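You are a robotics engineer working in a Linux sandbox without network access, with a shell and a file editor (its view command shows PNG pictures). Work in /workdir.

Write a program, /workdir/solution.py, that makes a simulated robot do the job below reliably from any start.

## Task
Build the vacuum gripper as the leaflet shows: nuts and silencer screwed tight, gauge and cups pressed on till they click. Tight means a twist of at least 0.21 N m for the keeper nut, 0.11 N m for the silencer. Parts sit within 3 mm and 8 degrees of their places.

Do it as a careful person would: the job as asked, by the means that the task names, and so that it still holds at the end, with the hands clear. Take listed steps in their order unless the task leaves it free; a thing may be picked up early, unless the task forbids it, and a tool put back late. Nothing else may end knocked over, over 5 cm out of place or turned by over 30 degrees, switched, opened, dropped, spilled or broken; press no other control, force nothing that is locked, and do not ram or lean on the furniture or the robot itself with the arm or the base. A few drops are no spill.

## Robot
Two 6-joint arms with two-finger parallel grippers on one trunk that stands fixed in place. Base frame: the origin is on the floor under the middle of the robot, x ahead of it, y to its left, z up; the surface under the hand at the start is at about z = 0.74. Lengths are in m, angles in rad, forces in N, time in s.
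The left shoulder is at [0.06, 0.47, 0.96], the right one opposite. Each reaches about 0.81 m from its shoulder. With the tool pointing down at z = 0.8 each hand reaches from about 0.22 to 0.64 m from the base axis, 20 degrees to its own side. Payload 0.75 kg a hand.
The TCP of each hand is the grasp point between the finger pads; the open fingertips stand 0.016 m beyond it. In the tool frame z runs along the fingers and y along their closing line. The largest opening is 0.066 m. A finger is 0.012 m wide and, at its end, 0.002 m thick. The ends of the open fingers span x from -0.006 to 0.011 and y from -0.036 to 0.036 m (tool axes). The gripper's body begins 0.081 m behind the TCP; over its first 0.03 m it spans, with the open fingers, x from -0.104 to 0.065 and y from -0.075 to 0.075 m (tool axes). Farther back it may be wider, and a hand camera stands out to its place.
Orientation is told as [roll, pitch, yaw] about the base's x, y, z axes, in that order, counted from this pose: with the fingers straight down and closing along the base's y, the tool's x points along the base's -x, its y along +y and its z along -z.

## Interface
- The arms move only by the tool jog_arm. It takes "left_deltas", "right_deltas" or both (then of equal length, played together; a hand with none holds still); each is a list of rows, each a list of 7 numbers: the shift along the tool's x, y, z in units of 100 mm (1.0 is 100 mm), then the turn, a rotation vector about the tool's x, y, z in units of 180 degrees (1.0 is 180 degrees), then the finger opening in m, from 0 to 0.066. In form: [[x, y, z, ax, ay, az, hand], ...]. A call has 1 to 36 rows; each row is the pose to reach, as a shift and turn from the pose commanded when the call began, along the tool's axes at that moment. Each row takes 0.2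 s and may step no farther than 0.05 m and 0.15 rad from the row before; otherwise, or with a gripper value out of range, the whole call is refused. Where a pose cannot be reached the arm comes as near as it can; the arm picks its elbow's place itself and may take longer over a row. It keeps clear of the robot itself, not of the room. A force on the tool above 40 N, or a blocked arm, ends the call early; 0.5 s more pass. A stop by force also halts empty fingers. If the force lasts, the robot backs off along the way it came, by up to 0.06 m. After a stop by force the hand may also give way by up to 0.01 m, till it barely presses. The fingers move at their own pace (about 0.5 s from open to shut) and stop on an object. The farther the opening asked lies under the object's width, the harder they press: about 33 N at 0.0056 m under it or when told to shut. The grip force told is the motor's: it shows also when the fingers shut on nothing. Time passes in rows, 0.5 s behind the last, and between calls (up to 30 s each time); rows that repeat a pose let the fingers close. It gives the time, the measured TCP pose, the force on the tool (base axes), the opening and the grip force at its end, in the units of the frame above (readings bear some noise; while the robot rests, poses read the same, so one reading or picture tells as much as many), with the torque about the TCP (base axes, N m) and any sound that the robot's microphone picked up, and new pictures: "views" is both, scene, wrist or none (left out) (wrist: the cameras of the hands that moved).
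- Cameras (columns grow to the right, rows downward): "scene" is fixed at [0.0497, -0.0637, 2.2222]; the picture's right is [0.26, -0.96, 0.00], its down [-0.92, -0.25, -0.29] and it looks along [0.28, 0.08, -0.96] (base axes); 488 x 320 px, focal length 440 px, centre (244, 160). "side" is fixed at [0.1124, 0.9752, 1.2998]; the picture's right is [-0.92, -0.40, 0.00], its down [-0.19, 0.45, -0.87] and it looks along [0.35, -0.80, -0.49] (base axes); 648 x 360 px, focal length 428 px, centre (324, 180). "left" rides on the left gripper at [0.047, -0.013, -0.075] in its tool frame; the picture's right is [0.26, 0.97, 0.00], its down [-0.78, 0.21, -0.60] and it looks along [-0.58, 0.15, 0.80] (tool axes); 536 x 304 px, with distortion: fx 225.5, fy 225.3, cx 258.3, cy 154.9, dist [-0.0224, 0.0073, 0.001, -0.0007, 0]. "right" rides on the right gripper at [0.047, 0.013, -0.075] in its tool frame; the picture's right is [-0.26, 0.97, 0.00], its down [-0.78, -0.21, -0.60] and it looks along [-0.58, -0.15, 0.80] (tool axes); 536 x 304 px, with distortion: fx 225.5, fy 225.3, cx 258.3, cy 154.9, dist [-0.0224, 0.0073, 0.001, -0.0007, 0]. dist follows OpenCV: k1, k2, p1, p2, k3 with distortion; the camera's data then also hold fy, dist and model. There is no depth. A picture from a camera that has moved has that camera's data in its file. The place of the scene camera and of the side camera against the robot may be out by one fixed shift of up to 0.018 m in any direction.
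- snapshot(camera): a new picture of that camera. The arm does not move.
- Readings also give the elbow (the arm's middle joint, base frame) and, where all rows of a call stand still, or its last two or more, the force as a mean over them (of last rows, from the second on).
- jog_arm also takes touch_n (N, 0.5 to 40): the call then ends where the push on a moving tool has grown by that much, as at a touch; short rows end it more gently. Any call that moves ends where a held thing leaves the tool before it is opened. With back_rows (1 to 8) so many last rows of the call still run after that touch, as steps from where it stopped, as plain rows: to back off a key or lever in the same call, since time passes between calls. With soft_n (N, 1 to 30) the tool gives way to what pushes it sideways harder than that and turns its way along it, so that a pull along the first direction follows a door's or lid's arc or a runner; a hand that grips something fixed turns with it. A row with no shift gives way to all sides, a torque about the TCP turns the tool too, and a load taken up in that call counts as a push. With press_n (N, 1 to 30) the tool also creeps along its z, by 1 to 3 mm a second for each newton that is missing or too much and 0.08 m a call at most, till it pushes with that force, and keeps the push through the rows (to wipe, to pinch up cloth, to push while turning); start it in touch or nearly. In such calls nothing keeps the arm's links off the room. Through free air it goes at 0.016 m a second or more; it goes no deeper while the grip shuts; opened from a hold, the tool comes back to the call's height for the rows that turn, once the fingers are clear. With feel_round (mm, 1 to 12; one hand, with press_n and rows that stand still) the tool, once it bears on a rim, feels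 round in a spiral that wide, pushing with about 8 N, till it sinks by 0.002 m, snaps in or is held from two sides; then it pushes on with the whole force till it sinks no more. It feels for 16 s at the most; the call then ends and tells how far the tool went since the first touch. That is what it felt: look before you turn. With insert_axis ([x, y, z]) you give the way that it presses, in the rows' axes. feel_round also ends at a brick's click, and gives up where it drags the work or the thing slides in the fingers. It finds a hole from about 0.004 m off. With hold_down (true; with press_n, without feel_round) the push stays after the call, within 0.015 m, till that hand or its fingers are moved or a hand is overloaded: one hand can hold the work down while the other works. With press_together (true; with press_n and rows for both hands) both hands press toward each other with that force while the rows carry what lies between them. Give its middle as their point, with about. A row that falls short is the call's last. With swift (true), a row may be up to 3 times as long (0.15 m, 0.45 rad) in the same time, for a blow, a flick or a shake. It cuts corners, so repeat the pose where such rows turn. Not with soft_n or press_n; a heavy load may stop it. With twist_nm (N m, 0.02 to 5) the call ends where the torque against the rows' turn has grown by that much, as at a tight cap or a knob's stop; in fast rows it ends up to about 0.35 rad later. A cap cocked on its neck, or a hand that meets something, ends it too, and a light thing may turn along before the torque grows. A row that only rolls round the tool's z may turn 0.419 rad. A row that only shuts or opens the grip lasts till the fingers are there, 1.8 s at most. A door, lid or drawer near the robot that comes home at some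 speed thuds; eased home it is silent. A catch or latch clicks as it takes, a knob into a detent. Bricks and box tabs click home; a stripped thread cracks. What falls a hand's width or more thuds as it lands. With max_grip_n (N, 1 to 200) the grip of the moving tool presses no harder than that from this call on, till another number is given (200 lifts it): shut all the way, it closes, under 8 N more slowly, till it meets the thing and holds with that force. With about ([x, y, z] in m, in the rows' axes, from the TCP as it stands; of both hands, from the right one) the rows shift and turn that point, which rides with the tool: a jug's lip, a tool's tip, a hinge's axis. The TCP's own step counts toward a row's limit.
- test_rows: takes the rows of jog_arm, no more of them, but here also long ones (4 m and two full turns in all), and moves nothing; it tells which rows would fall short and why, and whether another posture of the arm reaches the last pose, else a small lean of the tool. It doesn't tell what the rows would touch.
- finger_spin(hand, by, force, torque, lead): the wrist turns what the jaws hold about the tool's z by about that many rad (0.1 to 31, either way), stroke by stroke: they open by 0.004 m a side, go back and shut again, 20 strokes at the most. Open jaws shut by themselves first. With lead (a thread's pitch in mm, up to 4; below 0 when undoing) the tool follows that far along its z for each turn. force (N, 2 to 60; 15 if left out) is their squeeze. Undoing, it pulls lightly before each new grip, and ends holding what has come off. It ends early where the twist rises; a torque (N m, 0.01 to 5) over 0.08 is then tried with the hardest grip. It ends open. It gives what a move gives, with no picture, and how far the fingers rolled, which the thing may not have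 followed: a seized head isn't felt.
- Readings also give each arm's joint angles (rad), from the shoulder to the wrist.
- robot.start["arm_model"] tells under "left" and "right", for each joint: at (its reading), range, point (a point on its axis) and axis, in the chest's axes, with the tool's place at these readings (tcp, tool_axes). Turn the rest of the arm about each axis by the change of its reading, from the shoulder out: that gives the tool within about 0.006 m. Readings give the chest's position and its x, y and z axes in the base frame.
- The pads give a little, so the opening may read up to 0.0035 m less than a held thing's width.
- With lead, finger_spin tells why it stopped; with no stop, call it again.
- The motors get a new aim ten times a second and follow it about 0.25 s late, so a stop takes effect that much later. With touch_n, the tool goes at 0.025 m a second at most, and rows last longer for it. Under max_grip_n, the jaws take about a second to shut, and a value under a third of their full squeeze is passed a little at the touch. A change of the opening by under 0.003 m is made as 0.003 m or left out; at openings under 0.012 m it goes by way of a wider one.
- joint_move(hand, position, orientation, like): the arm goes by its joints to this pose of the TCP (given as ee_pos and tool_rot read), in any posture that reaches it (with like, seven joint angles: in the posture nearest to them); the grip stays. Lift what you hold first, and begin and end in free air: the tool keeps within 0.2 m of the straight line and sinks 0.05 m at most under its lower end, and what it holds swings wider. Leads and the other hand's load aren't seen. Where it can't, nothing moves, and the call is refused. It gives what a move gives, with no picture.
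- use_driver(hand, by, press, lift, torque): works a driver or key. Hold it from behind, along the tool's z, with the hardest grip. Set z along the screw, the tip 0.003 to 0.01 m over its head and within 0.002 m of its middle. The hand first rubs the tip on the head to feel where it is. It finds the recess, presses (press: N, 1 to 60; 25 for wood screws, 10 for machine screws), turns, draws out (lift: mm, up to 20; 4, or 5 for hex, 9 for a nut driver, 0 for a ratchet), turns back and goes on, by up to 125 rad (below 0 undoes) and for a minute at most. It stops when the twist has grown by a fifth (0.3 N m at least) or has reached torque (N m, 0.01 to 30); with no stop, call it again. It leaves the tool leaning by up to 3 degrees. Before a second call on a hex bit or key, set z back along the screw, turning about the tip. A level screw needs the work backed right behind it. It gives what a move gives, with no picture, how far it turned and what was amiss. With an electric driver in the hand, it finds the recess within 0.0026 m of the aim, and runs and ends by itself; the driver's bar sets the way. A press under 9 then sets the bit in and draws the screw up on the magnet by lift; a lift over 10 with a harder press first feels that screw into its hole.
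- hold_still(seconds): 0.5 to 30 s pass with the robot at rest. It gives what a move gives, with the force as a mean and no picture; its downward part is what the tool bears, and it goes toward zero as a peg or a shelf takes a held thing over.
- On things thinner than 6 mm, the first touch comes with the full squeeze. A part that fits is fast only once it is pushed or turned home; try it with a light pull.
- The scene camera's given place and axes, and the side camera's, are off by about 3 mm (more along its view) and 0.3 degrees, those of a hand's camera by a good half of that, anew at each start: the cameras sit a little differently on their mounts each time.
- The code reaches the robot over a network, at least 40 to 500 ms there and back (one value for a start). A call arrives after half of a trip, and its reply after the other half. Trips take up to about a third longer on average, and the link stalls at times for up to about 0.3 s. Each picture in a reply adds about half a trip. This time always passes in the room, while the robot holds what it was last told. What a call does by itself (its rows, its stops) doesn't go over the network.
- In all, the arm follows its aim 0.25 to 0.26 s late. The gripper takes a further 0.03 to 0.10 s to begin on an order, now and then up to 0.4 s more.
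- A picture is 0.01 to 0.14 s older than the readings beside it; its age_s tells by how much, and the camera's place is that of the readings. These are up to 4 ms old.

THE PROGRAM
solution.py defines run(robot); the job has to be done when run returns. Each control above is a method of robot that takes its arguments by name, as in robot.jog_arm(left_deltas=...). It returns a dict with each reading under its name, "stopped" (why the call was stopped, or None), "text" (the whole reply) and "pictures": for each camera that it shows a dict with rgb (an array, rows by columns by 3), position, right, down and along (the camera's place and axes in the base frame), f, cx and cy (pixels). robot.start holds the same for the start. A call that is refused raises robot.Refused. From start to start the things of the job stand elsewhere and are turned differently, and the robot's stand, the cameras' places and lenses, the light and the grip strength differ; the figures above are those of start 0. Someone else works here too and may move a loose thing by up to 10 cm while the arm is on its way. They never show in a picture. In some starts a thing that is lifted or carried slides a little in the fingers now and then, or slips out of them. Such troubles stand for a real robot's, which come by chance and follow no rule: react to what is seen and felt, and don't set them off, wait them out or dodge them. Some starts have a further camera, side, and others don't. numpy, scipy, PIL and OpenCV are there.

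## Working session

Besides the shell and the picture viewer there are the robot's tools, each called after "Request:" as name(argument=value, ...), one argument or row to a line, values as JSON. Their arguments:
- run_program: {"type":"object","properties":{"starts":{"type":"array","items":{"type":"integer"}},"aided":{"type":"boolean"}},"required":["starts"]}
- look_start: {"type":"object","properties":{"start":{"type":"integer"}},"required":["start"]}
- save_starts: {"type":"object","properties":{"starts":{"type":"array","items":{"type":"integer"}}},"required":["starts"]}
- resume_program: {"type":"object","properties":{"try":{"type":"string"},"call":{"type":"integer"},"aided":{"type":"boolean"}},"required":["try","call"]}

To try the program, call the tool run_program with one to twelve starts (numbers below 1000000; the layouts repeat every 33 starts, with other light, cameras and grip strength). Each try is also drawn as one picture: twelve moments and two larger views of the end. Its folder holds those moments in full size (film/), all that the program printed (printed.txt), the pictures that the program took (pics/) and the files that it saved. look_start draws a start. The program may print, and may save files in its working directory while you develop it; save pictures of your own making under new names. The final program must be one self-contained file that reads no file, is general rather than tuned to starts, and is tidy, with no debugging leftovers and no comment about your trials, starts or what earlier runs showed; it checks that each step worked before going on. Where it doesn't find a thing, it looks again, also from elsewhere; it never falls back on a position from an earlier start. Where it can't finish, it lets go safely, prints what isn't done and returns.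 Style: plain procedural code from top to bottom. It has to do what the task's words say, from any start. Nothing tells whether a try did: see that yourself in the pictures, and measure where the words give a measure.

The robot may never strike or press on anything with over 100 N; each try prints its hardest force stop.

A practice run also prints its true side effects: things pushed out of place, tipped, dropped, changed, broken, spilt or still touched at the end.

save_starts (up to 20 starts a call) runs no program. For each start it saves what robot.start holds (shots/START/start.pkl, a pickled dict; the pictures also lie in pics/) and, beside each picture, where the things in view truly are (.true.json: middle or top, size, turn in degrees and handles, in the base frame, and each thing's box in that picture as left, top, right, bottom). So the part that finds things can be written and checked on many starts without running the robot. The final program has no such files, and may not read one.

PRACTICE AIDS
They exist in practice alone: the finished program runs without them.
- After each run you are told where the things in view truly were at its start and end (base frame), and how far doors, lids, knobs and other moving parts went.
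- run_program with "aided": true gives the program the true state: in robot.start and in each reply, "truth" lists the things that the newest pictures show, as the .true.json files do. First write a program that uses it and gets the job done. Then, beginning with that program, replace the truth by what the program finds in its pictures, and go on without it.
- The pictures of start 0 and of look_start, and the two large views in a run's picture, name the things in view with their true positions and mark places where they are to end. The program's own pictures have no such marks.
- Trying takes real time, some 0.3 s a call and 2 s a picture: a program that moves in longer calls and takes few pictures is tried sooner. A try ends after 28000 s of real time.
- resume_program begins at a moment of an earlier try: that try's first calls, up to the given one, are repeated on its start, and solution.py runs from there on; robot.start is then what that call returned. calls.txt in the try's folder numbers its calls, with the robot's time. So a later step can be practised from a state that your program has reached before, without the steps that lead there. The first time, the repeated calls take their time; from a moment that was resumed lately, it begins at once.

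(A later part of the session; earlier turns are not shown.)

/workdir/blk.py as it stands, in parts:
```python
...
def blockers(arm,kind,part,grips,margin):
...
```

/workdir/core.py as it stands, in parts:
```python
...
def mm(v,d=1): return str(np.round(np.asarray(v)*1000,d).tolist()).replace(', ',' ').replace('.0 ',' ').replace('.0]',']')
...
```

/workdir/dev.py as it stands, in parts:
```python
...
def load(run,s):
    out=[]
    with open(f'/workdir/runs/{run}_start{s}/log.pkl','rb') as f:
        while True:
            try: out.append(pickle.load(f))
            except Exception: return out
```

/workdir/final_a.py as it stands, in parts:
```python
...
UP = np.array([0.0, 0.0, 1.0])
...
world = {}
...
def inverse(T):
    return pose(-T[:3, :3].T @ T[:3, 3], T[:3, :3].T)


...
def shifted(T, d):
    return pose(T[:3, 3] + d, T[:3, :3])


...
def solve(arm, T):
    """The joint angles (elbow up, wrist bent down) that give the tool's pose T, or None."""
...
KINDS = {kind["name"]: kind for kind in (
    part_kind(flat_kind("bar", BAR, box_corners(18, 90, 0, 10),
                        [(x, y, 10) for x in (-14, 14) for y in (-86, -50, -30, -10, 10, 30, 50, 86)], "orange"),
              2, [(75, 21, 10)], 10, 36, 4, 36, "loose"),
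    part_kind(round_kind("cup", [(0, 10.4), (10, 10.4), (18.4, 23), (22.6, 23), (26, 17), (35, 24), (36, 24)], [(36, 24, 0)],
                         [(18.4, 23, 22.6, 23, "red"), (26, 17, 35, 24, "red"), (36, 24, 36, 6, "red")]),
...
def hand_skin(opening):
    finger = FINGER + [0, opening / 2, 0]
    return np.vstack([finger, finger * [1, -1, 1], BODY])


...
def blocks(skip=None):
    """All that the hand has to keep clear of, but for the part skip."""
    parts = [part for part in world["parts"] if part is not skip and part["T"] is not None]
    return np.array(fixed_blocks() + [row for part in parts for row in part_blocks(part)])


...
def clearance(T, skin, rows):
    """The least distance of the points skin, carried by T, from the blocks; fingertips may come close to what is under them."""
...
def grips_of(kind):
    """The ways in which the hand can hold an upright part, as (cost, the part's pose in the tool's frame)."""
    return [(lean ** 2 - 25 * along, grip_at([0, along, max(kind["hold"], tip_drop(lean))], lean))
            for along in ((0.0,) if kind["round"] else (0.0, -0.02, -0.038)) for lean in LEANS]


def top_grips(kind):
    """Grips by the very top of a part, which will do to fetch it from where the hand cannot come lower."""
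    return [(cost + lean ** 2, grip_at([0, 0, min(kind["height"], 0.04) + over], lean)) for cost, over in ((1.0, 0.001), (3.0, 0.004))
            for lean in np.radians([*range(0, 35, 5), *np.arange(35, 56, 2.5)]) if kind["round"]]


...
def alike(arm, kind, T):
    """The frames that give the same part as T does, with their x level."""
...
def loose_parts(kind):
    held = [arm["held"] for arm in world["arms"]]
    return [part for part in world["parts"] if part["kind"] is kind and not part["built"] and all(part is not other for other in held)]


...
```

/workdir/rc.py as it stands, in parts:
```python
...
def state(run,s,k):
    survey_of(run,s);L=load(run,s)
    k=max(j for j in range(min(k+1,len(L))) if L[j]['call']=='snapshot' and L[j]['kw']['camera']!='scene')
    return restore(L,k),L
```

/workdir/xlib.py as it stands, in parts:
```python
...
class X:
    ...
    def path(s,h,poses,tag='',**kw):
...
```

Request:
run_program(
  starts=[330,332,333,335,336,337,340,341,343,345,347,361],
)

```text
start 330: the program ran to its end; ended at 1716 s after 1062 calls; force stops 0; side effects: none; picture: runs/029_start330/film.png
truly, at the start (base frame, m): bronze filter middle [0.628, 0.325, 0.755], turned 137.0 degrees; cup stem middle [0.276, 0.515, 0.765], turned -95.0 degrees; cup stem middle [0.57, 0.592, 0.765], turned 141.0 degrees; bronze filter middle [0.332, 0.14, 0.755], turned -10.0 degrees; cup stem middle [0.392, 0.415, 0.765], turned -36.0 degrees; bronze filter middle [0.456, 0.509, 0.755], turned -3.0 degrees; cup stem middle [0.319, 0.08, 0.765], turned 104.0 degrees; keeper bar middle [0.418, -0.158, 0.745], turned 83.0 degrees; keeper bar middle [0.315, -0.249, 0.745], turned 85.0 degrees; ejector cartridge middle [0.498, 0.405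, 0.756], turned 8.0 degrees; bellows cup middle [0.6, 0.092, 0.758], turned -62.0 degrees; bellows cup middle [0.667, -0.318, 0.758], turned 82.0 degrees; bellows cup middle [0.379, -0.397, 0.758], turned 1.0 degrees; bellows cup middle [0.527, -0.261, 0.758], turned -42.0 degrees; keeper nut middle [0.508, -0.102, 0.75], turned 4.0 degrees; keeper nut middle [0.444, -0.29, 0.75], turned 174.0 degrees
truly, at the end (base frame, m): bronze filter middle [0.524, 0.03, 0.787], turned 98.0 degrees; cup stem middle [0.445, 0.029, 0.811], turned 98.0 degrees; cup stem middle [0.525, 0.03, 0.811], turned -168.0 degrees; cup stem middle [0.445, 0.17, 0.811], turned -65.0 degrees; bronze filter middle [0.525, 0.17, 0.787], turned -41.0 degrees; cup stem middle [0.525, 0.169, 0.811], turned 130.0 degrees; keeper bar middle [0.444, 0.099, 0.795], turned 90.0 degrees; keeper bar middle [0.525, 0.099, 0.795], turned 90.0 degrees; ejector cartridge middle [0.485, -0.018, 0.788], turned -146.0 degrees; bellows cup middle [0.525, 0.169, 0.844], turned -101.0 degrees; bellows cup middle [0.525, 0.03, 0.844], turned 146.0 degrees; bellows cup middle [0.445, 0.17, 0.844], turned 73.0 degrees; bellows cup middle [0.445, 0.029, 0.844], turned -53.0 degrees; keeper nut middle [0.445, 0.1, 0.81], turned -81.0 degrees; keeper nut middle [0.525, 0.1, 0.81], turned -114.0 degrees; silencer middle [0.484, -0.018, 0.805], turned -170.0 degrees
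The vacuum gripper is built.

start 332: the program ran to its end; ended at 1747 s after 1021 calls; force stops 0; side effects: none; picture: runs/029_start332/film.png
truly, at the start (base frame, m): bronze filter middle [0.344, 0.341, 0.755], turned 86.0 degrees; cup stem middle [0.544, 0.449, 0.765], turned 99.0 degrees; bronze filter middle [0.275, 0.047, 0.755], turned -132.0 degrees; cup stem middle [0.653, 0.316, 0.765], turned -152.0 degrees; bronze filter middle [0.277, 0.276, 0.755], turned -132.0 degrees; cup stem middle [0.744, 0.342, 0.765], turned 153.0 degrees; bronze filter middle [0.53, 0.241, 0.755], turned -37.0 degrees; cup stem middle [0.328, 0.164, 0.765], turned 63.0 degrees; keeper bar middle [0.418, -0.321, 0.745], turned -81.0 degrees; keeper bar middle [0.303, -0.187, 0.745], turned -93.0 degrees; ejector cartridge middle [0.643, 0.235, 0.756], turned 21.0 degrees; bellows cup middle [0.375, -0.129, 0.758], turned 159.0 degrees; bellows cup middle [0.6, -0.142, 0.758], turned -116.0 degrees; bellows cup middle [0.563, -0.245, 0.758], turned -112.0 degrees; bellows cup middle [0.397, -0.487, 0.758], turned 148.0 degrees; keeper nut middle [0.601, -0.342, 0.75], turned -111.0 degrees
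truly, at the end (base frame, m): bronze filter middle [0.445, 0.07, 0.787], turned 54.0 degrees; cup stem middle [0.444, 0.07, 0.811], turned 85.0 degrees; bronze filter middle [0.525, 0.07, 0.787], turned -76.0 degrees; cup stem middle [0.525, 0.07, 0.811], turned -167.0 degrees; bronze filter middle [0.525, -0.071, 0.787], turned -40.0 degrees; cup stem middle [0.445, -0.07, 0.811], turned 100.0 degrees; cup stem middle [0.525, -0.07, 0.811], turned 7.0 degrees; keeper bar middle [0.525, 0.0, 0.795], turned 90.0 degrees; keeper bar middle [0.445, 0.0, 0.795], turned -90.0 degrees; ejector cartridge middle [0.485, -0.119, 0.788], turned -64.0 degrees; bellows cup middle [0.444, 0.07, 0.844], turned -143.0 degrees; bellows cup middle [0.445, -0.07, 0.844], turned -59.0 degrees; bellows cup middle [0.525, -0.07, 0.844], turned -84.0 degrees; bellows cup middle [0.525, 0.07, 0.844], turned -39.0 degrees; keeper nut middle [0.525, 0.0, 0.81], turned -47.0 degrees; keeper nut middle [0.445, 0.0, 0.81], turned -100.0 degrees
Trying again: the gauge has moved.
Trying again: the fingers did not close on the gauge.
The vacuum gripper is built.

start 333: the program ran to its end; ended at 1777 s after 1083 calls; force stops 0; side effects: none; picture: runs/029_start333/film.png
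truly, at the start (base frame, m): bronze filter middle [0.461, 0.355, 0.755], turned -146.0 degrees; cup stem middle [0.687, 0.413, 0.765], turned -70.0 degrees; bronze filter middle [0.678, 0.461, 0.755], turned -126.0 degrees; cup stem middle [0.28, 0.391, 0.765], turned -41.0 degrees; bronze filter middle [0.597, 0.077, 0.755], turned -81.0 degrees; cup stem middle [0.437, 0.443, 0.765], turned -169.0 degrees; bronze filter middle [0.457, 0.505, 0.755], turned 49.0 degrees; cup stem middle [0.336, 0.103, 0.765], turned -155.0 degrees; keeper bar middle [0.36, -0.496, 0.745], turned 179.0 degrees; keeper bar middle [0.309, -0.186, 0.745], turned -106.0 degrees; ejector cartridge middle [0.423, 0.198, 0.756], turned -33.0 degrees; bellows cup middle [0.694, -0.202, 0.758], turned 9.0 degrees; bellows cup middle [0.464, -0.371, 0.758], turned 25.0 degrees; bellows cup middle [0.434, -0.234, 0.758], turned 104.0 degrees; bellows cup middle [0.581, -0.249, 0.758], turned 116.0 degrees; keeper nut middle [0.46, -0.301, 0.75], turned 14.0 degrees
truly, at the end (base frame, m): bronze filter middle [0.525, 0.07, 0.787], turned 140.0 degrees; cup stem middle [0.525, 0.069, 0.811], turned -107.0 degrees; bronze filter middle [0.445, 0.07, 0.787], turned -145.0 degrees; cup stem middle [0.445, -0.071, 0.811], turned -175.0 degrees; bronze filter middle [0.445, -0.07, 0.787], turned -120.0 degrees; cup stem middle [0.445, 0.07, 0.811], turned 155.0 degrees; cup stem middle [0.525, -0.071, 0.811], turned -179.0 degrees; keeper bar middle [0.444, -0.001, 0.795], turned -90.0 degrees; keeper bar middle [0.525, -0.001, 0.795], turned -90.0 degrees; ejector cartridge middle [0.485, -0.118, 0.788], turned -38.0 degrees; bellows cup middle [0.445, -0.071, 0.844], turned -8.0 degrees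; bellows cup middle [0.525, 0.069, 0.844], turned -168.0 degrees; bellows cup middle [0.445, 0.07, 0.844], turned -3.0 degrees; bellows cup middle [0.525, -0.071, 0.844], turned 135.0 degrees; keeper nut middle [0.445, 0.0, 0.81], turned -14.0 degrees; keeper nut middle [0.525, 0.0, 0.81], turned 3.0 degrees
Trying again: the stem is not as it was seen.
The vacuum gripper is built.

start 335: the program ran to its end; ended at 1612 s after 933 calls; force stops 1, the hardest at 40 N; side effects: none; picture: runs/029_start335/film.png
truly, at the start (base frame, m): bronze filter middle [0.513, 0.328, 0.755], turned -50.0 degrees; cup stem middle [0.35, 0.121, 0.765], turned -102.0 degrees; bronze filter middle [0.405, 0.353, 0.755], turned -59.0 degrees; cup stem middle [0.601, 0.008, 0.765], turned -32.0 degrees; bronze filter middle [0.471, 0.279, 0.755], turned -87.0 degrees; cup stem middle [0.33, 0.346, 0.765], turned -76.0 degrees; bronze filter middle [0.619, 0.507, 0.755], turned 11.0 degrees; cup stem middle [0.653, 0.284, 0.765], turned 109.0 degrees; keeper bar middle [0.445, -0.402, 0.745], turned 83.0 degrees; keeper bar middle [0.324, -0.114, 0.745], turned 89.0 degrees; ejector cartridge middle [0.466, 0.365, 0.756], turned -111.0 degrees; bellows cup middle [0.472, -0.244, 0.758], turned -134.0 degrees; bellows cup middle [0.608, -0.146, 0.758], turned 144.0 degrees; bellows cup middle [0.655, -0.462, 0.758], turned 77.0 degrees; bellows cup middle [0.663, -0.256, 0.758], turned -36.0 degrees; keeper nut middle [0.29, -0.314, 0.75], turned -131.0 degrees
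truly, at the end (base frame, m): bronze filter middle [0.444, 0.07, 0.787], turned -79.0 degrees; cup stem middle [0.524, -0.07, 0.811], turned -115.0 degrees; bronze filter middle [0.445, -0.07, 0.787], turned 145.0 degrees; cup stem middle [0.445, 0.07, 0.811], turned -172.0 degrees; bronze filter middle [0.524, -0.071, 0.787], turned 118.0 degrees; cup stem middle [0.445, -0.07, 0.811], turned 25.0 degrees; bronze filter middle [0.524, 0.07, 0.787], turned -32.0 degrees; cup stem middle [0.524, 0.07, 0.811], turned 86.0 degrees; keeper bar middle [0.445, 0.001, 0.795], turned -90.0 degrees; keeper bar middle [0.525, 0.0, 0.795], turned 90.0 degrees; ejector cartridge middle [0.485, -0.118, 0.788], turned -30.0 degrees; bellows cup middle [0.524, 0.07, 0.844], turned 136.0 degrees; bellows cup middle [0.445, -0.07, 0.844], turned 163.0 degrees; bellows cup middle [0.524, -0.07, 0.844], turned 101.0 degrees; bellows cup middle [0.445, 0.07, 0.844], turned -24.0 degrees; keeper nut middle [0.445, 0.0, 0.81], turned 139.0 degrees
The vacuum gripper is built.

start 336: the program ran to its end; ended at 1788 s after 1016 calls; force stops 0; side effects: none; picture: runs/029_start336/film.png
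truly, at the start (base frame, m): bronze filter middle [0.68, 0.358, 0.755], turned -83.0 degrees; cup stem middle [0.504, 0.265, 0.765], turned -76.0 degrees; bronze filter middle [0.321, 0.297, 0.755], turned 30.0 degrees; cup stem middle [0.347, 0.382, 0.765], turned -67.0 degrees; bronze filter middle [0.342, 0.249, 0.755], turned 58.0 degrees; cup stem middle [0.311, 0.053, 0.765], turned 49.0 degrees; bronze filter middle [0.441, 0.234, 0.755], turned 40.0 degrees; cup stem middle [0.69, 0.265, 0.765], turned -74.0 degrees; keeper bar middle [0.329, -0.382, 0.745], turned -90.0 degrees; keeper bar middle [0.359, -0.13, 0.745], turned 94.0 degrees; ejector cartridge middle [0.376, 0.054, 0.756], turned -66.0 degrees; bellows cup middle [0.398, -0.346, 0.758], turned -109.0 degrees; bellows cup middle [0.437, -0.484, 0.758], turned 25.0 degrees; bellows cup middle [0.545, -0.213, 0.758], turned 166.0 degrees; bellows cup middle [0.623, -0.304, 0.758], turned -51.0 degrees; keeper nut middle [0.445, -0.23, 0.75], turned 140.0 degrees
truly, at the end (base frame, m): bronze filter middle [0.525, 0.07, 0.787], turned -117.0 degrees; cup stem middle [0.444, 0.07, 0.811], turned -45.0 degrees; bronze filter middle [0.445, -0.071, 0.787], turned -111.0 degrees; cup stem middle [0.524, -0.07, 0.811], turned 7.0 degrees; bronze filter middle [0.525, -0.071, 0.787], turned -75.0 degrees; cup stem middle [0.524, 0.07, 0.811], turned 107.0 degrees; bronze filter middle [0.444, 0.069, 0.787], turned 29.0 degrees; cup stem middle [0.445, -0.07, 0.811], turned -128.0 degrees; keeper bar middle [0.525, 0.0, 0.795], turned -90.0 degrees; keeper bar middle [0.445, 0.0, 0.795], turned -90.0 degrees; ejector cartridge middle [0.485, -0.118, 0.788], turned -57.0 degrees; bellows cup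 middle [0.445, -0.07, 0.844], turned -92.0 degrees; bellows cup middle [0.524, 0.07, 0.844], turned -153.0 degrees; bellows cup middle [0.444, 0.07, 0.844], turned 111.0 degrees; bellows cup middle [0.524, -0.07, 0.844], turned -26.0 degrees; keeper nut middle [0.445, 0.0, 0.81], turned 90.0 degrees
Trying again: the stem is not as it was seen.
The vacuum gripper is built.

start 337: the program ran to its end; ended at 1900 s after 982 calls; force stops 2, the hardest at 40 N; side effects: none; picture: runs/029_start337/film.png
truly, at the start (base frame, m): bronze filter middle [0.425, 0.214, 0.755], turned -103.0 degrees; cup stem middle [0.483, 0.535, 0.765], turned -99.0 degrees; bronze filter middle [0.676, 0.516, 0.755], turned -27.0 degrees; cup stem middle [0.545, 0.277, 0.765], turned 67.0 degrees; bronze filter middle [0.677, 0.341, 0.755], turned 14.0 degrees; cup stem middle [0.487, 0.422, 0.765], turned -155.0 degrees; cup stem middle [0.335, 0.326, 0.765], turned 158.0 degrees; keeper bar middle [0.443, -0.35, 0.745], turned -88.0 degrees; keeper bar middle [0.34, -0.342, 0.745], turned 95.0 degrees; ejector cartridge middle [0.679, 0.168, 0.756], turned 63.0 degrees; bellows cup middle [0.558, -0.446, 0.758], turned -75.0 degrees; bellows cup middle [0.574, -0.303, 0.758], turned 165.0 degrees; bellows cup middle [0.388, -0.103, 0.758], turned -81.0 degrees; bellows cup middle [0.628, -0.19, 0.758], turned 70.0 degrees; keeper nut middle [0.503, -0.198, 0.75], turned 159.0 degrees; keeper nut middle [0.635, -0.489, 0.75], turned 85.0 degrees
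truly, at the end (base frame, m): bronze filter middle [0.494, 0.12, 0.787], turned -138.0 degrees; cup stem middle [0.574, -0.02, 0.811], turned -11.0 degrees; bronze filter middle [0.575, 0.12, 0.787], turned -66.0 degrees; cup stem middle [0.575, 0.12, 0.811], turned 87.0 degrees; bronze filter middle [0.575, -0.02, 0.787], turned -57.0 degrees; cup stem middle [0.495, 0.12, 0.811], turned 174.0 degrees; cup stem middle [0.495, -0.02, 0.811], turned -103.0 degrees; keeper bar middle [0.575, 0.049, 0.795], turned -90.0 degrees; keeper bar middle [0.495, 0.05, 0.795], turned -90.0 degrees; ejector cartridge middle [0.535, -0.069, 0.788], turned 60.0 degrees; bellows cup middle [0.574, -0.02, 0.844], turned -137.0 degrees; bellows cup middle [0.495, 0.12, 0.844], turned 120.0 degrees; bellows cup middle [0.575, 0.12, 0.844], turned -54.0 degrees; bellows cup middle [0.495, -0.02, 0.844], turned 89.0 degrees; keeper nut middle [0.575, 0.05, 0.81], turned 167.0 degrees; keeper nut middle [0.495, 0.05, 0.81], turned 23.0 degrees
The vacuum gripper is built.

start 340: the program ran to its end; ended at 1613 s after 1024 calls; force stops 1, the hardest at 40 N; side effects: none; picture: runs/029_start340/film.png
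truly, at the start (base frame, m): bronze filter middle [0.412, 0.467, 0.755], turned 168.0 degrees; cup stem middle [0.349, 0.563, 0.765], turned 28.0 degrees; bronze filter middle [0.685, 0.471, 0.755], turned -80.0 degrees; cup stem middle [0.443, 0.532, 0.765], turned -137.0 degrees; bronze filter middle [0.627, 0.32, 0.755], turned -21.0 degrees; cup stem middle [0.349, 0.273, 0.765], turned -155.0 degrees; bronze filter middle [0.721, 0.443, 0.755], turned -91.0 degrees; cup stem middle [0.405, 0.629, 0.765], turned -173.0 degrees; keeper bar middle [0.682, -0.25, 0.745], turned 87.0 degrees; keeper bar middle [0.468, -0.36, 0.745], turned -147.0 degrees; ejector cartridge middle [0.749, 0.56, 0.756], turned -75.0 degrees; bellows cup middle [0.615, 0.058, 0.758], turned 16.0 degrees; bellows cup middle [0.341, -0.139, 0.758], turned -177.0 degrees; bellows cup middle [0.375, 0.116, 0.758], turned -58.0 degrees; bellows cup middle [0.309, 0.037, 0.758], turned -80.0 degrees; keeper nut middle [0.391, -0.065, 0.75], turned -148.0 degrees
truly, at the end (base frame, m): bronze filter middle [0.525, 0.22, 0.787], turned 140.0 degrees; cup stem middle [0.445, 0.22, 0.811], turned -31.0 degrees; bronze filter middle [0.445, 0.22, 0.787], turned -141.0 degrees; cup stem middle [0.524, 0.08, 0.811], turned -126.0 degrees; bronze filter middle [0.525, 0.08, 0.787], turned -50.0 degrees; cup stem middle [0.445, 0.08, 0.811], turned -106.0 degrees; bronze filter middle [0.445, 0.08, 0.787], turned -103.0 degrees; cup stem middle [0.525, 0.22, 0.811], turned 135.0 degrees; keeper bar middle [0.445, 0.151, 0.795], turned 90.0 degrees; keeper bar middle [0.525, 0.149, 0.795], turned -90.0 degrees; ejector cartridge middle [0.484, 0.032, 0.788], turned -158.0 degrees; bellows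 cup middle [0.525, 0.22, 0.844], turned -116.0 degrees; bellows cup middle [0.445, 0.08, 0.844], turned -137.0 degrees; bellows cup middle [0.445, 0.22, 0.844], turned -92.0 degrees; bellows cup middle [0.524, 0.08, 0.844], turned -91.0 degrees; keeper nut middle [0.525, 0.15, 0.81], turned -61.0 degrees
Trying again: the stem is not as it was seen.
Trying again: the fingers did not close on the gauge.
The vacuum gripper is built.

start 341: the program ran to its end; ended at 1464 s after 917 calls; force stops 0; side effects: none; picture: runs/029_start341/film.png
truly, at the start (base frame, m): bronze filter middle [0.271, 0.259, 0.755], turned -40.0 degrees; cup stem middle [0.41, 0.47, 0.765], turned 105.0 degrees; bronze filter middle [0.352, 0.378, 0.755], turned -33.0 degrees; cup stem middle [0.368, 0.266, 0.765], turned -174.0 degrees; bronze filter middle [0.402, 0.314, 0.755], turned 15.0 degrees; cup stem middle [0.294, 0.193, 0.765], turned -80.0 degrees; bronze filter middle [0.567, 0.25, 0.755], turned 77.0 degrees; cup stem middle [0.671, 0.385, 0.765], turned -80.0 degrees; keeper bar middle [0.269, -0.03, 0.745], turned 117.0 degrees; keeper bar middle [0.26, -0.246, 0.745], turned 72.0 degrees; ejector cartridge middle [0.573, -0.036, 0.756], turned -82.0 degrees; bellows cup middle [0.448, -0.408, 0.758], turned -16.0 degrees; bellows cup middle [0.587, -0.263, 0.758], turned -59.0 degrees; bellows cup middle [0.656, -0.376, 0.758], turned -118.0 degrees; bellows cup middle [0.546, -0.181, 0.758], turned -40.0 degrees; keeper nut middle [0.51, -0.281, 0.75], turned -57.0 degrees
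truly, at the end (base frame, m): bronze filter middle [0.395, -0.021, 0.787], turned 78.0 degrees; cup stem middle [0.474, 0.119, 0.811], turned 74.0 degrees; bronze filter middle [0.474, 0.12, 0.787], turned -54.0 degrees; cup stem middle [0.395, -0.021, 0.811], turned -87.0 degrees; bronze filter middle [0.395, 0.12, 0.787], turned 10.0 degrees; cup stem middle [0.395, 0.119, 0.811], turned -67.0 degrees; bronze filter middle [0.475, -0.02, 0.787], turned 40.0 degrees; cup stem middle [0.475, -0.021, 0.811], turned -133.0 degrees; keeper bar middle [0.475, 0.049, 0.795], turned 90.0 degrees; keeper bar middle [0.395, 0.049, 0.795], turned 90.0 degrees; ejector cartridge middle [0.435, -0.068, 0.788], turned -105.0 degrees; bellows cup middle [0.474, 0.119, 0.844], turned 160.0 degrees; bellows cup middle [0.395, 0.119, 0.844], turned -90.0 degrees; bellows cup middle [0.475, -0.021, 0.844], turned -80.0 degrees; bellows cup middle [0.395, -0.021, 0.844], turned -28.0 degrees; keeper nut middle [0.475, 0.05, 0.81], turned -141.0 degrees
The vacuum gripper is built.

start 343: the program ran to its end; ended at 136 s after 57 calls; force stops 0; side effects: none; picture: runs/029_start343/film.png
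truly, at the start (base frame, m): bronze filter middle [0.619, 0.37, 0.755], turned 76.0 degrees; cup stem middle [0.418, 0.31, 0.765], turned -121.0 degrees; bronze filter middle [0.274, 0.546, 0.755], turned 12.0 degrees; cup stem middle [0.589, 0.024, 0.765], turned 82.0 degrees; bronze filter middle [0.585, 0.235, 0.755], turned -34.0 degrees; cup stem middle [0.395, 0.395, 0.765], turned -138.0 degrees; bronze filter middle [0.446, 0.44, 0.755], turned -65.0 degrees; cup stem middle [0.278, 0.376, 0.765], turned 45.0 degrees; keeper bar middle [0.355, -0.362, 0.745], turned 91.0 degrees; keeper bar middle [0.261, -0.149, 0.745], turned -114.0 degrees; ejector cartridge middle [0.226, 0.38, 0.756], turned -123.0 degrees; bellows cup middle [0.488, -0.183, 0.758], turned -152.0 degrees; bellows cup middle [0.571, -0.414, 0.758], turned 20.0 degrees; bellows cup middle [0.587, -0.169, 0.758], turned -178.0 degrees; bellows cup middle [0.397, -0.199, 0.758], turned -134.0 degrees; keeper nut middle [0.657, -0.25, 0.75], turned -18.0 degrees
truly, at the end (base frame, m): bronze filter middle [0.619, 0.37, 0.755], turned 76.0 degrees; cup stem middle [0.418, 0.31, 0.765], turned -121.0 degrees; bronze filter middle [0.274, 0.546, 0.755], turned 12.0 degrees; cup stem middle [0.589, 0.024, 0.765], turned 82.0 degrees; bronze filter middle [0.585, 0.235, 0.755], turned -34.0 degrees; cup stem middle [0.395, 0.395, 0.765], turned -138.0 degrees; bronze filter middle [0.446, 0.44, 0.755], turned -65.0 degrees; cup stem middle [0.372, 0.494, 0.765], turned 73.0 degrees; keeper bar middle [0.355, -0.362, 0.745], turned 91.0 degrees; keeper bar middle [0.261, -0.149, 0.745], turned -114.0 degrees; ejector cartridge middle [0.226, 0.38, 0.756], turned -123.0 degrees; bellows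 cup middle [0.488, -0.183, 0.758], turned -152.0 degrees; bellows cup middle [0.571, -0.414, 0.758], turned 20.0 degrees; bellows cup middle [0.587, -0.169, 0.758], turned -178.0 degrees; bellows cup middle [0.397, -0.199, 0.758], turned -134.0 degrees; keeper nut middle [0.657, -0.25, 0.75], turned -18.0 degrees
Trying again: no cartridge is found that can be taken.
Trying again: no cartridge is found that can be taken.
Trying again: no cartridge is found that can be taken.
Trying again: no cartridge is found that can be taken.
Trying again: no cartridge is found that can be taken.
Not fitted: cartridge, filter, filter, filter, filter, stem, stem, stem, stem, bar, bar, nut, nut, gauge, silencer, cup, cup, cup, cup.

start 345: the program ran to its end; ended at 1873 s after 929 calls; force stops 0; side effects: none; picture: runs/029_start345/film.png
truly, at the start (base frame, m): bronze filter middle [0.618, 0.211, 0.755], turned 172.0 degrees; cup stem middle [0.359, 0.059, 0.765], turned 80.0 degrees; bronze filter middle [0.34, 0.232, 0.755], turned -69.0 degrees; cup stem middle [0.357, 0.117, 0.765], turned -145.0 degrees; bronze filter middle [0.474, 0.472, 0.755], turned 80.0 degrees; cup stem middle [0.376, 0.358, 0.765], turned 12.0 degrees; bronze filter middle [0.605, 0.126, 0.755], turned 157.0 degrees; cup stem middle [0.601, -0.048, 0.765], turned -7.0 degrees; keeper bar middle [0.406, -0.322, 0.745], turned -81.0 degrees; keeper bar middle [0.299, -0.181, 0.745], turned -91.0 degrees; ejector cartridge middle [0.325, 0.172, 0.756], turned -126.0 degrees; bellows cup middle [0.549, -0.431, 0.758], turned -9.0 degrees; bellows cup middle [0.533, -0.241, 0.758], turned 170.0 degrees; bellows cup middle [0.291, -0.04, 0.758], turned -40.0 degrees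; bellows cup middle [0.645, -0.21, 0.758], turned 20.0 degrees; keeper nut middle [0.552, -0.328, 0.75], turned -30.0 degrees
truly, at the end (base frame, m): bronze filter middle [0.525, 0.069, 0.787], turned 147.0 degrees; cup stem middle [0.444, 0.07, 0.811], turned 74.0 degrees; bronze filter middle [0.445, 0.07, 0.787], turned -78.0 degrees; cup stem middle [0.525, 0.07, 0.811], turned 174.0 degrees; bronze filter middle [0.525, -0.071, 0.787], turned 162.0 degrees; cup stem middle [0.444, -0.071, 0.811], turned 106.0 degrees; bronze filter middle [0.445, -0.071, 0.787], turned 114.0 degrees; cup stem middle [0.524, -0.07, 0.811], turned 94.0 degrees; keeper bar middle [0.524, 0.0, 0.795], turned 90.0 degrees; keeper bar middle [0.444, 0.0, 0.795], turned 90.0 degrees; ejector cartridge middle [0.485, -0.118, 0.788], turned -54.0 degrees; bellows cup middle [0.444, -0.071, 0.844], turned 34.0 degrees; bellows cup middle [0.444, 0.07, 0.844], turned 109.0 degrees; bellows cup middle [0.525, 0.07, 0.844], turned -15.0 degrees; bellows cup middle [0.524, -0.07, 0.844], turned 37.0 degrees; keeper nut middle [0.445, 0.0, 0.81], turned -12.0 degrees
Trying again: the stem is not as it was seen.
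The vacuum gripper is built.

start 347: the program ran to its end; ended at 1717 s after 1063 calls; force stops 1, the hardest at 41 N; side effects: none; picture: runs/029_start347/film.png
truly, at the start (base frame, m): bronze filter middle [0.464, 0.409, 0.755], turned -61.0 degrees; cup stem middle [0.308, 0.231, 0.765], turned 118.0 degrees; bronze filter middle [0.554, 0.285, 0.747], turned 180.0 degrees; cup stem middle [0.293, 0.379, 0.765], turned -8.0 degrees; bronze filter middle [0.433, 0.587, 0.755], turned -113.0 degrees; cup stem middle [0.589, 0.149, 0.765], turned -58.0 degrees; bronze filter middle [0.655, 0.376, 0.755], turned -82.0 degrees; cup stem middle [0.319, 0.069, 0.765], turned -59.0 degrees; keeper bar middle [0.365, -0.177, 0.745], turned -84.0 degrees; keeper bar middle [0.286, -0.121, 0.745], turned 95.0 degrees; ejector cartridge middle [0.378, 0.202, 0.756], turned 10.0 degrees; bellows cup middle [0.554, -0.232, 0.758], turned 145.0 degrees; bellows cup middle [0.487, -0.102, 0.758], turned 136.0 degrees; bellows cup middle [0.676, -0.169, 0.758], turned 31.0 degrees; bellows cup middle [0.467, -0.207, 0.758], turned -94.0 degrees; keeper nut middle [0.586, -0.301, 0.75], turned 70.0 degrees
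truly, at the end (base frame, m): bronze filter middle [0.525, 0.03, 0.787], turned 24.0 degrees; cup stem middle [0.525, 0.03, 0.811], turned -10.0 degrees; bronze filter middle [0.445, 0.03, 0.787], turned 58.0 degrees; cup stem middle [0.445, 0.17, 0.811], turned -23.0 degrees; bronze filter middle [0.525, 0.17, 0.787], turned -161.0 degrees; cup stem middle [0.446, 0.03, 0.811], turned -78.0 degrees; bronze filter middle [0.445, 0.169, 0.787], turned -69.0 degrees; cup stem middle [0.525, 0.17, 0.811], turned -22.0 degrees; keeper bar middle [0.445, 0.1, 0.795], turned 91.0 degrees; keeper bar middle [0.525, 0.1, 0.795], turned 90.0 degrees; ejector cartridge middle [0.485, -0.018, 0.788], turned 142.0 degrees; bellows cup middle [0.525, 0.17, 0.844], turned -150.0 degrees; bellows cup middle [0.446, 0.03, 0.844], turned 97.0 degrees; bellows cup middle [0.525, 0.03, 0.844], turned 52.0 degrees; bellows cup middle [0.445, 0.17, 0.844], turned -41.0 degrees; keeper nut middle [0.445, 0.1, 0.81], turned -2.0 degrees
Trying again: the filter is not as it was seen.
The vacuum gripper is built.

start 361: the program ran to its end; ended at 1631 s after 1013 calls; force stops 0; side effects: none; picture: runs/029_start361/film.png
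truly, at the start (base frame, m): bronze filter middle [0.345, 0.361, 0.755], turned 117.0 degrees; cup stem middle [0.246, 0.355, 0.765], turned 174.0 degrees; bronze filter middle [0.457, 0.249, 0.755], turned -144.0 degrees; cup stem middle [0.553, 0.007, 0.765], turned 167.0 degrees; bronze filter middle [0.619, 0.393, 0.755], turned -86.0 degrees; cup stem middle [0.362, 0.415, 0.765], turned -164.0 degrees; bronze filter middle [0.381, 0.338, 0.755], turned 15.0 degrees; cup stem middle [0.337, 0.49, 0.765], turned -11.0 degrees; keeper bar middle [0.45, -0.43, 0.745], turned 95.0 degrees; keeper bar middle [0.249, -0.282, 0.745], turned -80.0 degrees; ejector cartridge middle [0.289, 0.059, 0.756], turned 80.0 degrees; bellows cup middle [0.594, -0.293, 0.758], turned -127.0 degrees; bellows cup middle [0.491, -0.273, 0.758], turned 169.0 degrees; bellows cup middle [0.339, -0.227, 0.758], turned -87.0 degrees; bellows cup middle [0.261, -0.044, 0.758], turned -90.0 degrees; keeper nut middle [0.604, -0.377, 0.75], turned -166.0 degrees
truly, at the end (base frame, m): bronze filter middle [0.395, -0.02, 0.787], turned -3.0 degrees; cup stem middle [0.394, -0.02, 0.811], turned -94.0 degrees; cup stem middle [0.395, 0.12, 0.811], turned -146.0 degrees; bronze filter middle [0.474, -0.021, 0.787], turned -102.0 degrees; cup stem middle [0.475, 0.119, 0.811], turned 157.0 degrees; bronze filter middle [0.474, 0.12, 0.787], turned 7.0 degrees; cup stem middle [0.474, -0.021, 0.811], turned 44.0 degrees; keeper bar middle [0.474, 0.049, 0.795], turned -90.0 degrees; keeper bar middle [0.395, 0.05, 0.795], turned -90.0 degrees; ejector cartridge middle [0.435, -0.068, 0.788], turned 50.0 degrees; bellows cup middle [0.474, -0.021, 0.844], turned -98.0 degrees; bellows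 cup middle [0.395, 0.12, 0.844], turned -46.0 degrees; bellows cup middle [0.394, -0.02, 0.844], turned -84.0 degrees; bellows cup middle [0.475, 0.119, 0.844], turned -131.0 degrees; keeper nut middle [0.475, 0.049, 0.81], turned 136.0 degrees; keeper nut middle [0.395, 0.05, 0.81], turned 15.0 degrees
Trying again: the stem is not as it was seen.
Trying again: the stem slipped.
Trying again: the stem is not as it was seen.
The vacuum gripper is built.
```

```bash
cd /workdir && cat blk.py pl.py | cut -c1-260 | head -50; grep -E "PLAN|TROUBLE|scene cart|set down|part cart" runs/027_start178/notes.txt | head -24 | cut -c1-140; ls runs/029_start343 runs/029_start343/pics | head -30
```

```text
import sys;sys.path.insert(0,'/workdir')
from rc import *
def blockers(arm,kind,part,grips,margin):
    rows=blocks(part)
    for n,(c,g) in enumerate(grips):
        best=None;skin=hand_skin(span(kind,g)+margin)
        for fr in alike(arm,kind,part['T']):
            tool=fr@inverse(g)
            if tool[2,2]>-0.5: continue
            st=max(strain(arm,tool),strain(arm,shifted(tool,0.05*UP)))
            if st<math.inf:
                cl=clearance(tool,skin,rows)
                if best is None or cl>best[0]:
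                    G=gaps(apply(tool,skin),rows);i,j=np.unravel_index(G[:,1:].argmin(),G[:,1:].shape);best=cl,st,round(math.degrees(math.acos(min(1,-tool[2,2])))),mm(skin[i],0),mm(rows[j+1][[0,1,7]],0)
        if best: print('  ',arm['name'],n,'cl %.1f st %.1f'%(best[0]*1000,best[1]),*best[2:])
if __name__=='__main__':
 for s,k in((149,251),(152,286)):
    state('025',s,k);kind=KINDS['filter'];part=loose_parts(kind)[-1]
    part=[p for p in loose_parts(kind) if floor_under(middle_of(p))==TABLE][0];print(s,mm(part['T'][:3,3]),part['T'][:3,2].round(2),part['seen'])
    print([(p['kind']['name'],mm(p['T'][:2,3],0)) for p in world['parts'] if p['T'] is not None and np.linalg.norm((p['T']-part['T'])[:2,3])<0.17],[mm(np.array(r)[[0,1,2,3,4,5,7]],0) for r in world['furniture'][1:2]+world['furniture'][-1:]])
    for arm in world['arms']: blockers(arm,kind,part,side_grips(kind) if s==149 else grips_of(kind)+top_grips(kind),0.016)
"""offline plan check: whole job on truth/scene positions"""
from sv import *
def why(kind,seat):
    G=grips_of(kind);s=' puts%s'%[len(seat_stances(a,kind,seat,G,blocks())) for a in world['arms']]
    for p in loose_parts(kind):
        if p['T'] is None: s+=' lost';continue
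        R=blocks(p);g=gaps(middle_of(p)[None]*[1,1,0]+[0,0,0.745],R)[0];k=np.argsort(g)[1:3]
        s+=' at%s gets%s free%s near%s'%(mm(p['T'][:2,3],0),[len(stances(a,kind,p['T'],G,0.02,R)) for a in world['arms']],[len(stances(a,kind,p['T'],G,0.02,R[:1])) for a in world['arms']],[(round(1000*g[i]),round(1000*(R[i,7]-TABLE))) for i in k])
    return s
def plan_all(verbose=False):
    out=[];make=0
    for name,places in STEPS:
        kind=KINDS[name]
        for xy in places:
            seat=world['plate']@at_mm(*xy,kind['seat']);t=time.time()
            for hop in range(7):
                for p in loose_parts(kind): p['seen']=p['seen'] or (p['T'] is not None and not upright(p['T']))
                c=next_carry(kind,seat)
                if c is None: out.append('NOPLAN:%s%s'%(name,xy)+why(kind,seat));break
                lean=round(math.degrees(math.acos(min(1,-c['grip'][2,2]))))
                if verbose: print(name,xy,c['arm']['name'],c.get('final','tow'),'%.1f'%c['cost'],lean,mm(c['from'][:2,3],0),mm(c['to'][:2,3],0),'%.1fs'%(time.time()-t))
                if c['cost']>6: out.append('%s:c%.0f'%(name,c['cost']))
                if 'tow' in c: c['final']=False;out.append('TOW%s/%d->%s yaw%.0f'%(mm(c['tow'][:2],0),lean,mm(c['to'][:2,3],0),math.degrees(yaw_of(c['to']))))
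                if c['final']:
                    c['part'].update(T=seat,built=True)
                    if kind['joint']=='thread': out.append('%s%.1f/%d'%(name[:3],arc_of(c['arm'],kind,seat,c['grip'],blocks(c['part']))[0],lean))
                    break
                c['part'].update(T=c['to'],seen=True);make+=1;out+=['early:'+c['part']['kind']['name']]*(c['part']['kind'] is not kind)
            else: out.append('LOOP:'+name)
  10/14 #4 scene cartridge 0.95 [238 385 740] 1.0
  60/71 #24 scene cartridge 0.96 [223 389 740] 1.0
  60/82 #24 PLAN cartridge [0 -118] left False 0.43 lean 0 from [275 383 740] to [360 500 740]
  84/111 #37 set down [358.9 499.4 737.8] [-3 9 1000] F [1.0, -2.0, 9.0] M [-0.12, 0.31, -0.07] op 20.5 
  86/116 #40 TROUBLE no cartridge is found that can be taken
  98/132 #45   part cartridge m0.44 n30 s0 c0.79 up1.00
 100/136 #47   part cartridge m0.63 n46 s0 c0.92 up1.00
 100/137 #47 TROUBLE no cartridge is found that can be taken
 108/147 #50 TROUBLE no cartridge is found that can be taken
 108/154 #51 PLAN cartridge [0 -118] left False 11.59 lean 20 from [219 383 740] to [300 0 740]
 121/164 #53   part cartridge m0.74 n76 s0 c0.78 up1.00
 124/167 #55   part cartridge m0.75 n84 s1 c0.78 up1.00
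 126/170 #57   part cartridge m0.80 n93 s2 c0.81 up1.00
 137/188 #64 set down [300.6 -0.4 739.4] [5 12 1000] F [0.0, 0.0, 7.0] M [0.25, 0.06, -0.09] op 16.4 
 139/191 #67   part cartridge m0.75 n82 s0 c0.91 up1.00
 139/192 #67 PLAN cartridge [0 -118] right True 0.41 lean 5 from [301 0 739] to [432 -61 773]
 154/209 #70   part cartridge m0.71 n68 s1 c0.92 up1.00
 157/213 #72   part cartridge m0.74 n83 s1 c0.96 up1.00
 159/216 #74   part cartridge m0.77 n96 s0 c0.94 up1.00
 161/219 #76   part cartridge m0.74 n94 s0 c0.93 up1.00
 190/264 #107   part cartridge m0.69 n45 s0 c0.68 up1.00
 209/286 #125   part cartridge m0.78 n54 s0 c0.65 up1.00
 217/298 #128 PLAN filter [40 70] left True 0.4 lean 0 from [443 449 740] to [470 127 772]
 284/395 #188 PLAN filter [40 -70] left True 0.79 lean 25 from [584 244 740] to [469 -12 773]
runs/029_start343:
calls.txt
film
film.png
pics
printed.txt
solution.py

runs/029_start343/pics:
000_left.json
000_left.png
000_right.json
000_right.png
000_scene.json
000_scene.png
000_side.json
000_side.png
004_scene.json
004_scene.png
007_left.json
007_left.png
009_left.json
009_left.png
012_left.json
012_left.png
014_left.json
014_left.png
019_right.json
019_right.png
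021_right.json
```

View /workdir/runs/029_start343/film.png

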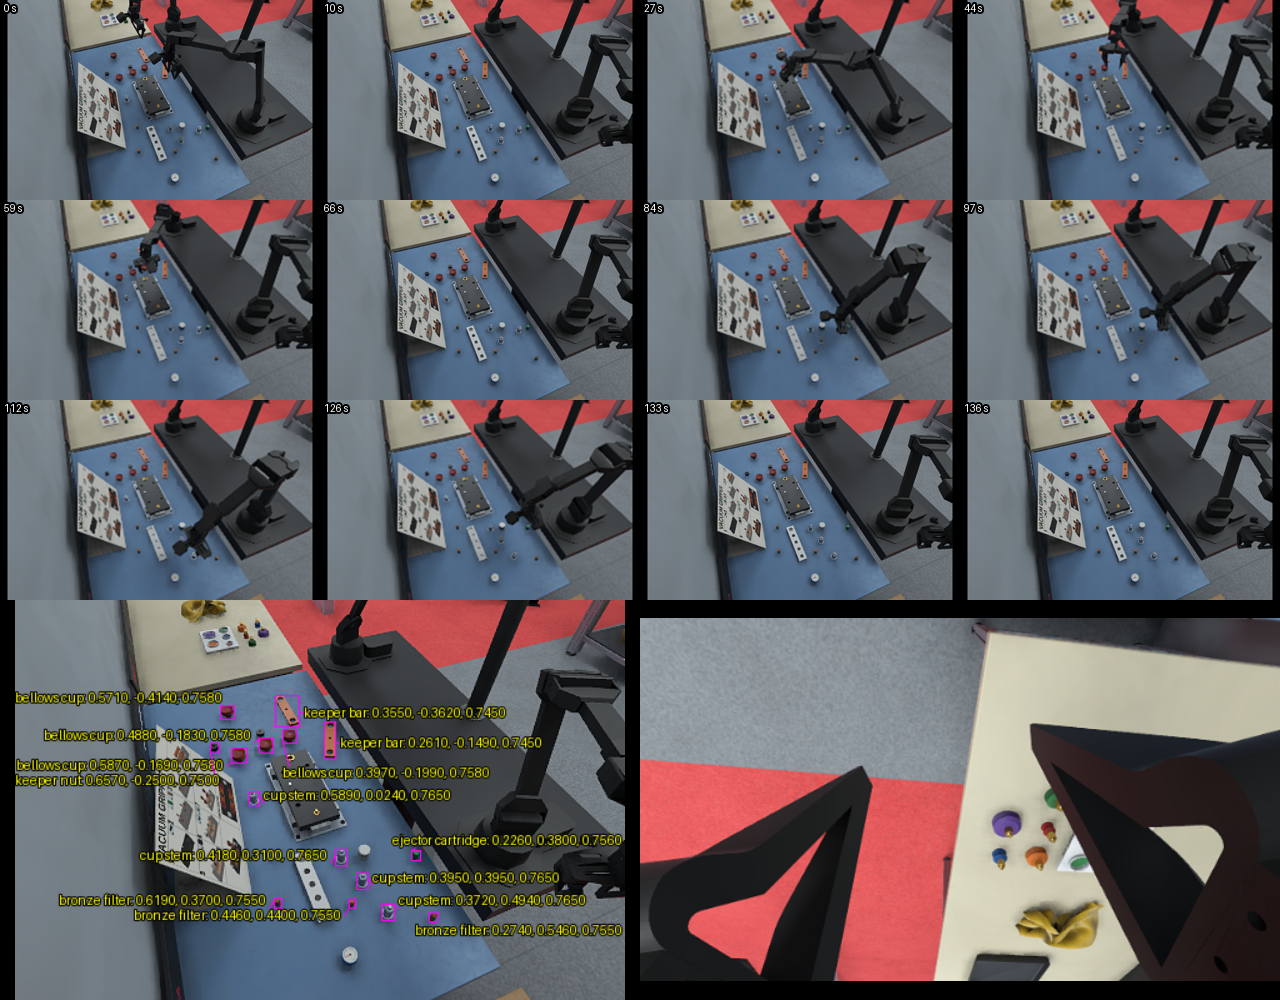

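```bash
cd /workdir && cat > /tmp/b13.py <<'E'
import sys;sys.path.insert(0,'/workdir')
from blk import *
state('027',178,48);kind=KINDS['cartridge'];part=loose_parts(kind)[0]
L=load('027',178);print(np.round(L[0]['r']['arm_model']['left']['range'],2).tolist())
print(mm(part['T'][:3,3]),[mm(a['offsets'],0) for a in world['arms']],[mm(a['shoulder'],0) for a in world['arms']])
for arm in world['arms']: blockers(arm,kind,part,grips_of(kind)+top_grips(kind),0.02)
arm=world['arms'][0];rows=blocks(part);out=[]
for c,g in grips_of(kind):
    for fr in alike(arm,kind,part['T']):
        tool=fr@inverse(g);q=solve(arm,tool);q2=solve(arm,shifted(tool,0.05*UP))
        if q is not None and q2 is not None:
            cl=clearance(tool,hand_skin(0.038),rows)
            if cl>0.004: out.append((max(q[4],q2[4]),round(cl*1000),round(math.degrees(math.acos(-tool[2,2]))),q.round(2).tolist()))
for o in sorted(out)[:14]: print(o)
E
python /tmp/b13.py 2>&1 | cut -c1-170
```

```text
[[-3.05, 3.05], [-1.82, 1.22], [0.0, 0.0], [0.03, 3.11], [-3.05, 3.05], [-1.83, 2.2], [-3.05, 3.05]]
Traceback (most recent call last):
  File "/tmp/b13.py", line 5, in <module>
    print(mm(part['T'][:3,3]),[mm(a['offsets'],0) for a in world['arms']],[mm(a['shoulder'],0) for a in world['arms']])
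             ~~~~~~~~~^^^^^^
TypeError: 'NoneType' object is not subscriptable
```

```bash
cd /workdir && grep -n -A14 "^def state" rc.py | cut -c1-220; sed -i "s/state('027',178,48)/state('027',178,52)/" /tmp/b13.py; python /tmp/b13.py 2>&1 | cut -c1-170
```

```text
33:def state(run,s,k):
34-    survey_of(run,s);L=load(run,s)
35-    k=max(j for j in range(min(k+1,len(L))) if L[j]['call']=='snapshot' and L[j]['kw']['camera']!='scene')
36-    return restore(L,k),L
[[-3.05, 3.05], [-1.82, 1.22], [0.0, 0.0], [0.03, 3.11], [-3.05, 3.05], [-1.83, 2.2], [-3.05, 3.05]]
[219.1 383.3 739.9] ['[15 10 -5 -99 59 88]', '[10 2 -8 16 -8 2]'] ['[60 470 960]', '[60 -470 960]']
   left 0 cl -17.1 st 0.2 0 [65 28 -89] [0 0 885]
   left 1 cl -20.0 st 0.5 5 [-72 -26 -81] [0 0 885]
   left 2 cl -14.5 st 0.4 10 [-72 -26 -81] [0 0 885]
   left 3 cl -9.7 st 0.4 15 [-72 -26 -81] [0 0 885]
   left 4 cl -3.8 st 0.4 20 [-30 -75 -81] [0 0 885]
   left 5 cl -7.7 st 0.5 25 [-30 -75 -81] [0 0 885]
   left 10 cl -17.1 st 0.2 0 [65 28 -81] [0 0 885]
   left 11 cl -18.0 st 0.5 5 [-72 -26 -81] [0 0 885]
   left 12 cl -12.5 st 0.4 10 [-72 -26 -81] [0 0 885]
   left 13 cl -7.8 st 0.4 15 [-72 -26 -81] [0 0 885]
   left 14 cl -3.8 st 0.4 20 [-30 -75 -81] [0 0 885]
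   left 15 cl -7.7 st 0.5 25 [-30 -75 -81] [0 0 885]
   left 26 cl -17.1 st 0.2 0 [65 28 -81] [0 0 885]
   left 27 cl -15.0 st 0.5 5 [-72 -26 -81] [0 0 885]
   left 28 cl -9.5 st 0.4 10 [-72 -26 -81] [0 0 885]
   left 29 cl -4.8 st 0.4 15 [-72 -26 -81] [0 0 885]
   left 30 cl -0.9 st 0.4 20 [-72 -26 -81] [0 0 885]
   left 31 cl -7.7 st 0.5 25 [-30 -75 -81] [0 0 885]
(np.float64(0.9854112604017105), 8, 30, [0.08, 0.26, 2.54, 0.53, 0.79, -2.8])
(np.float64(1.0245394183355183), 8, 30, [0.14, 0.28, 2.49, 0.44, 0.84, -2.83])
(np.float64(1.0360608725708478), 6, 25, [0.33, 0.27, 2.46, 0.2, 0.84, -2.95])
(np.float64(1.0500315997212857), 14, 35, [0.04, 0.32, 2.5, 0.54, 0.87, -2.85])
(np.float64(1.0587553543934984), 10, 30, [0.19, 0.3, 2.46, 0.36, 0.87, -2.87])
(np.float64(1.0666278715037942), 7, 40, [-0.07, 0.36, 2.51, 0.65, 0.9, -2.89])
(np.float64(1.087566585951817), 10, 30, [0.25, 0.31, 2.43, 0.28, 0.9, -2.92])
(np.float64(1.0915695095736568), 16, 35, [0.1, 0.34, 2.45, 0.45, 0.91, -2.87])
(np.float64(1.1105144953196446), 12, 30, [0.31, 0.32, 2.4, 0.21, 0.93, -2.97])
(np.float64(1.1143827269365492), 20, 40, [0.0, 0.38, 2.45, 0.55, 0.95, -2.89])
(np.float64(1.1272079057186633), 11, 30, [0.37, 0.33, 2.38, 0.14, 0.94, -3.03])
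(np.float64(1.1281618959549373), 17, 35, [0.16, 0.36, 2.41, 0.37, 0.95, -2.91])
(np.float64(1.1286859566237726), 12, 45, [-0.1, 0.42, 2.47, 0.66, 0.97, -2.93])
(np.float64(1.1373486184853554), 10, 30, [0.44, 0.34, 2.37, 0.07, 0.96, -3.08])
```

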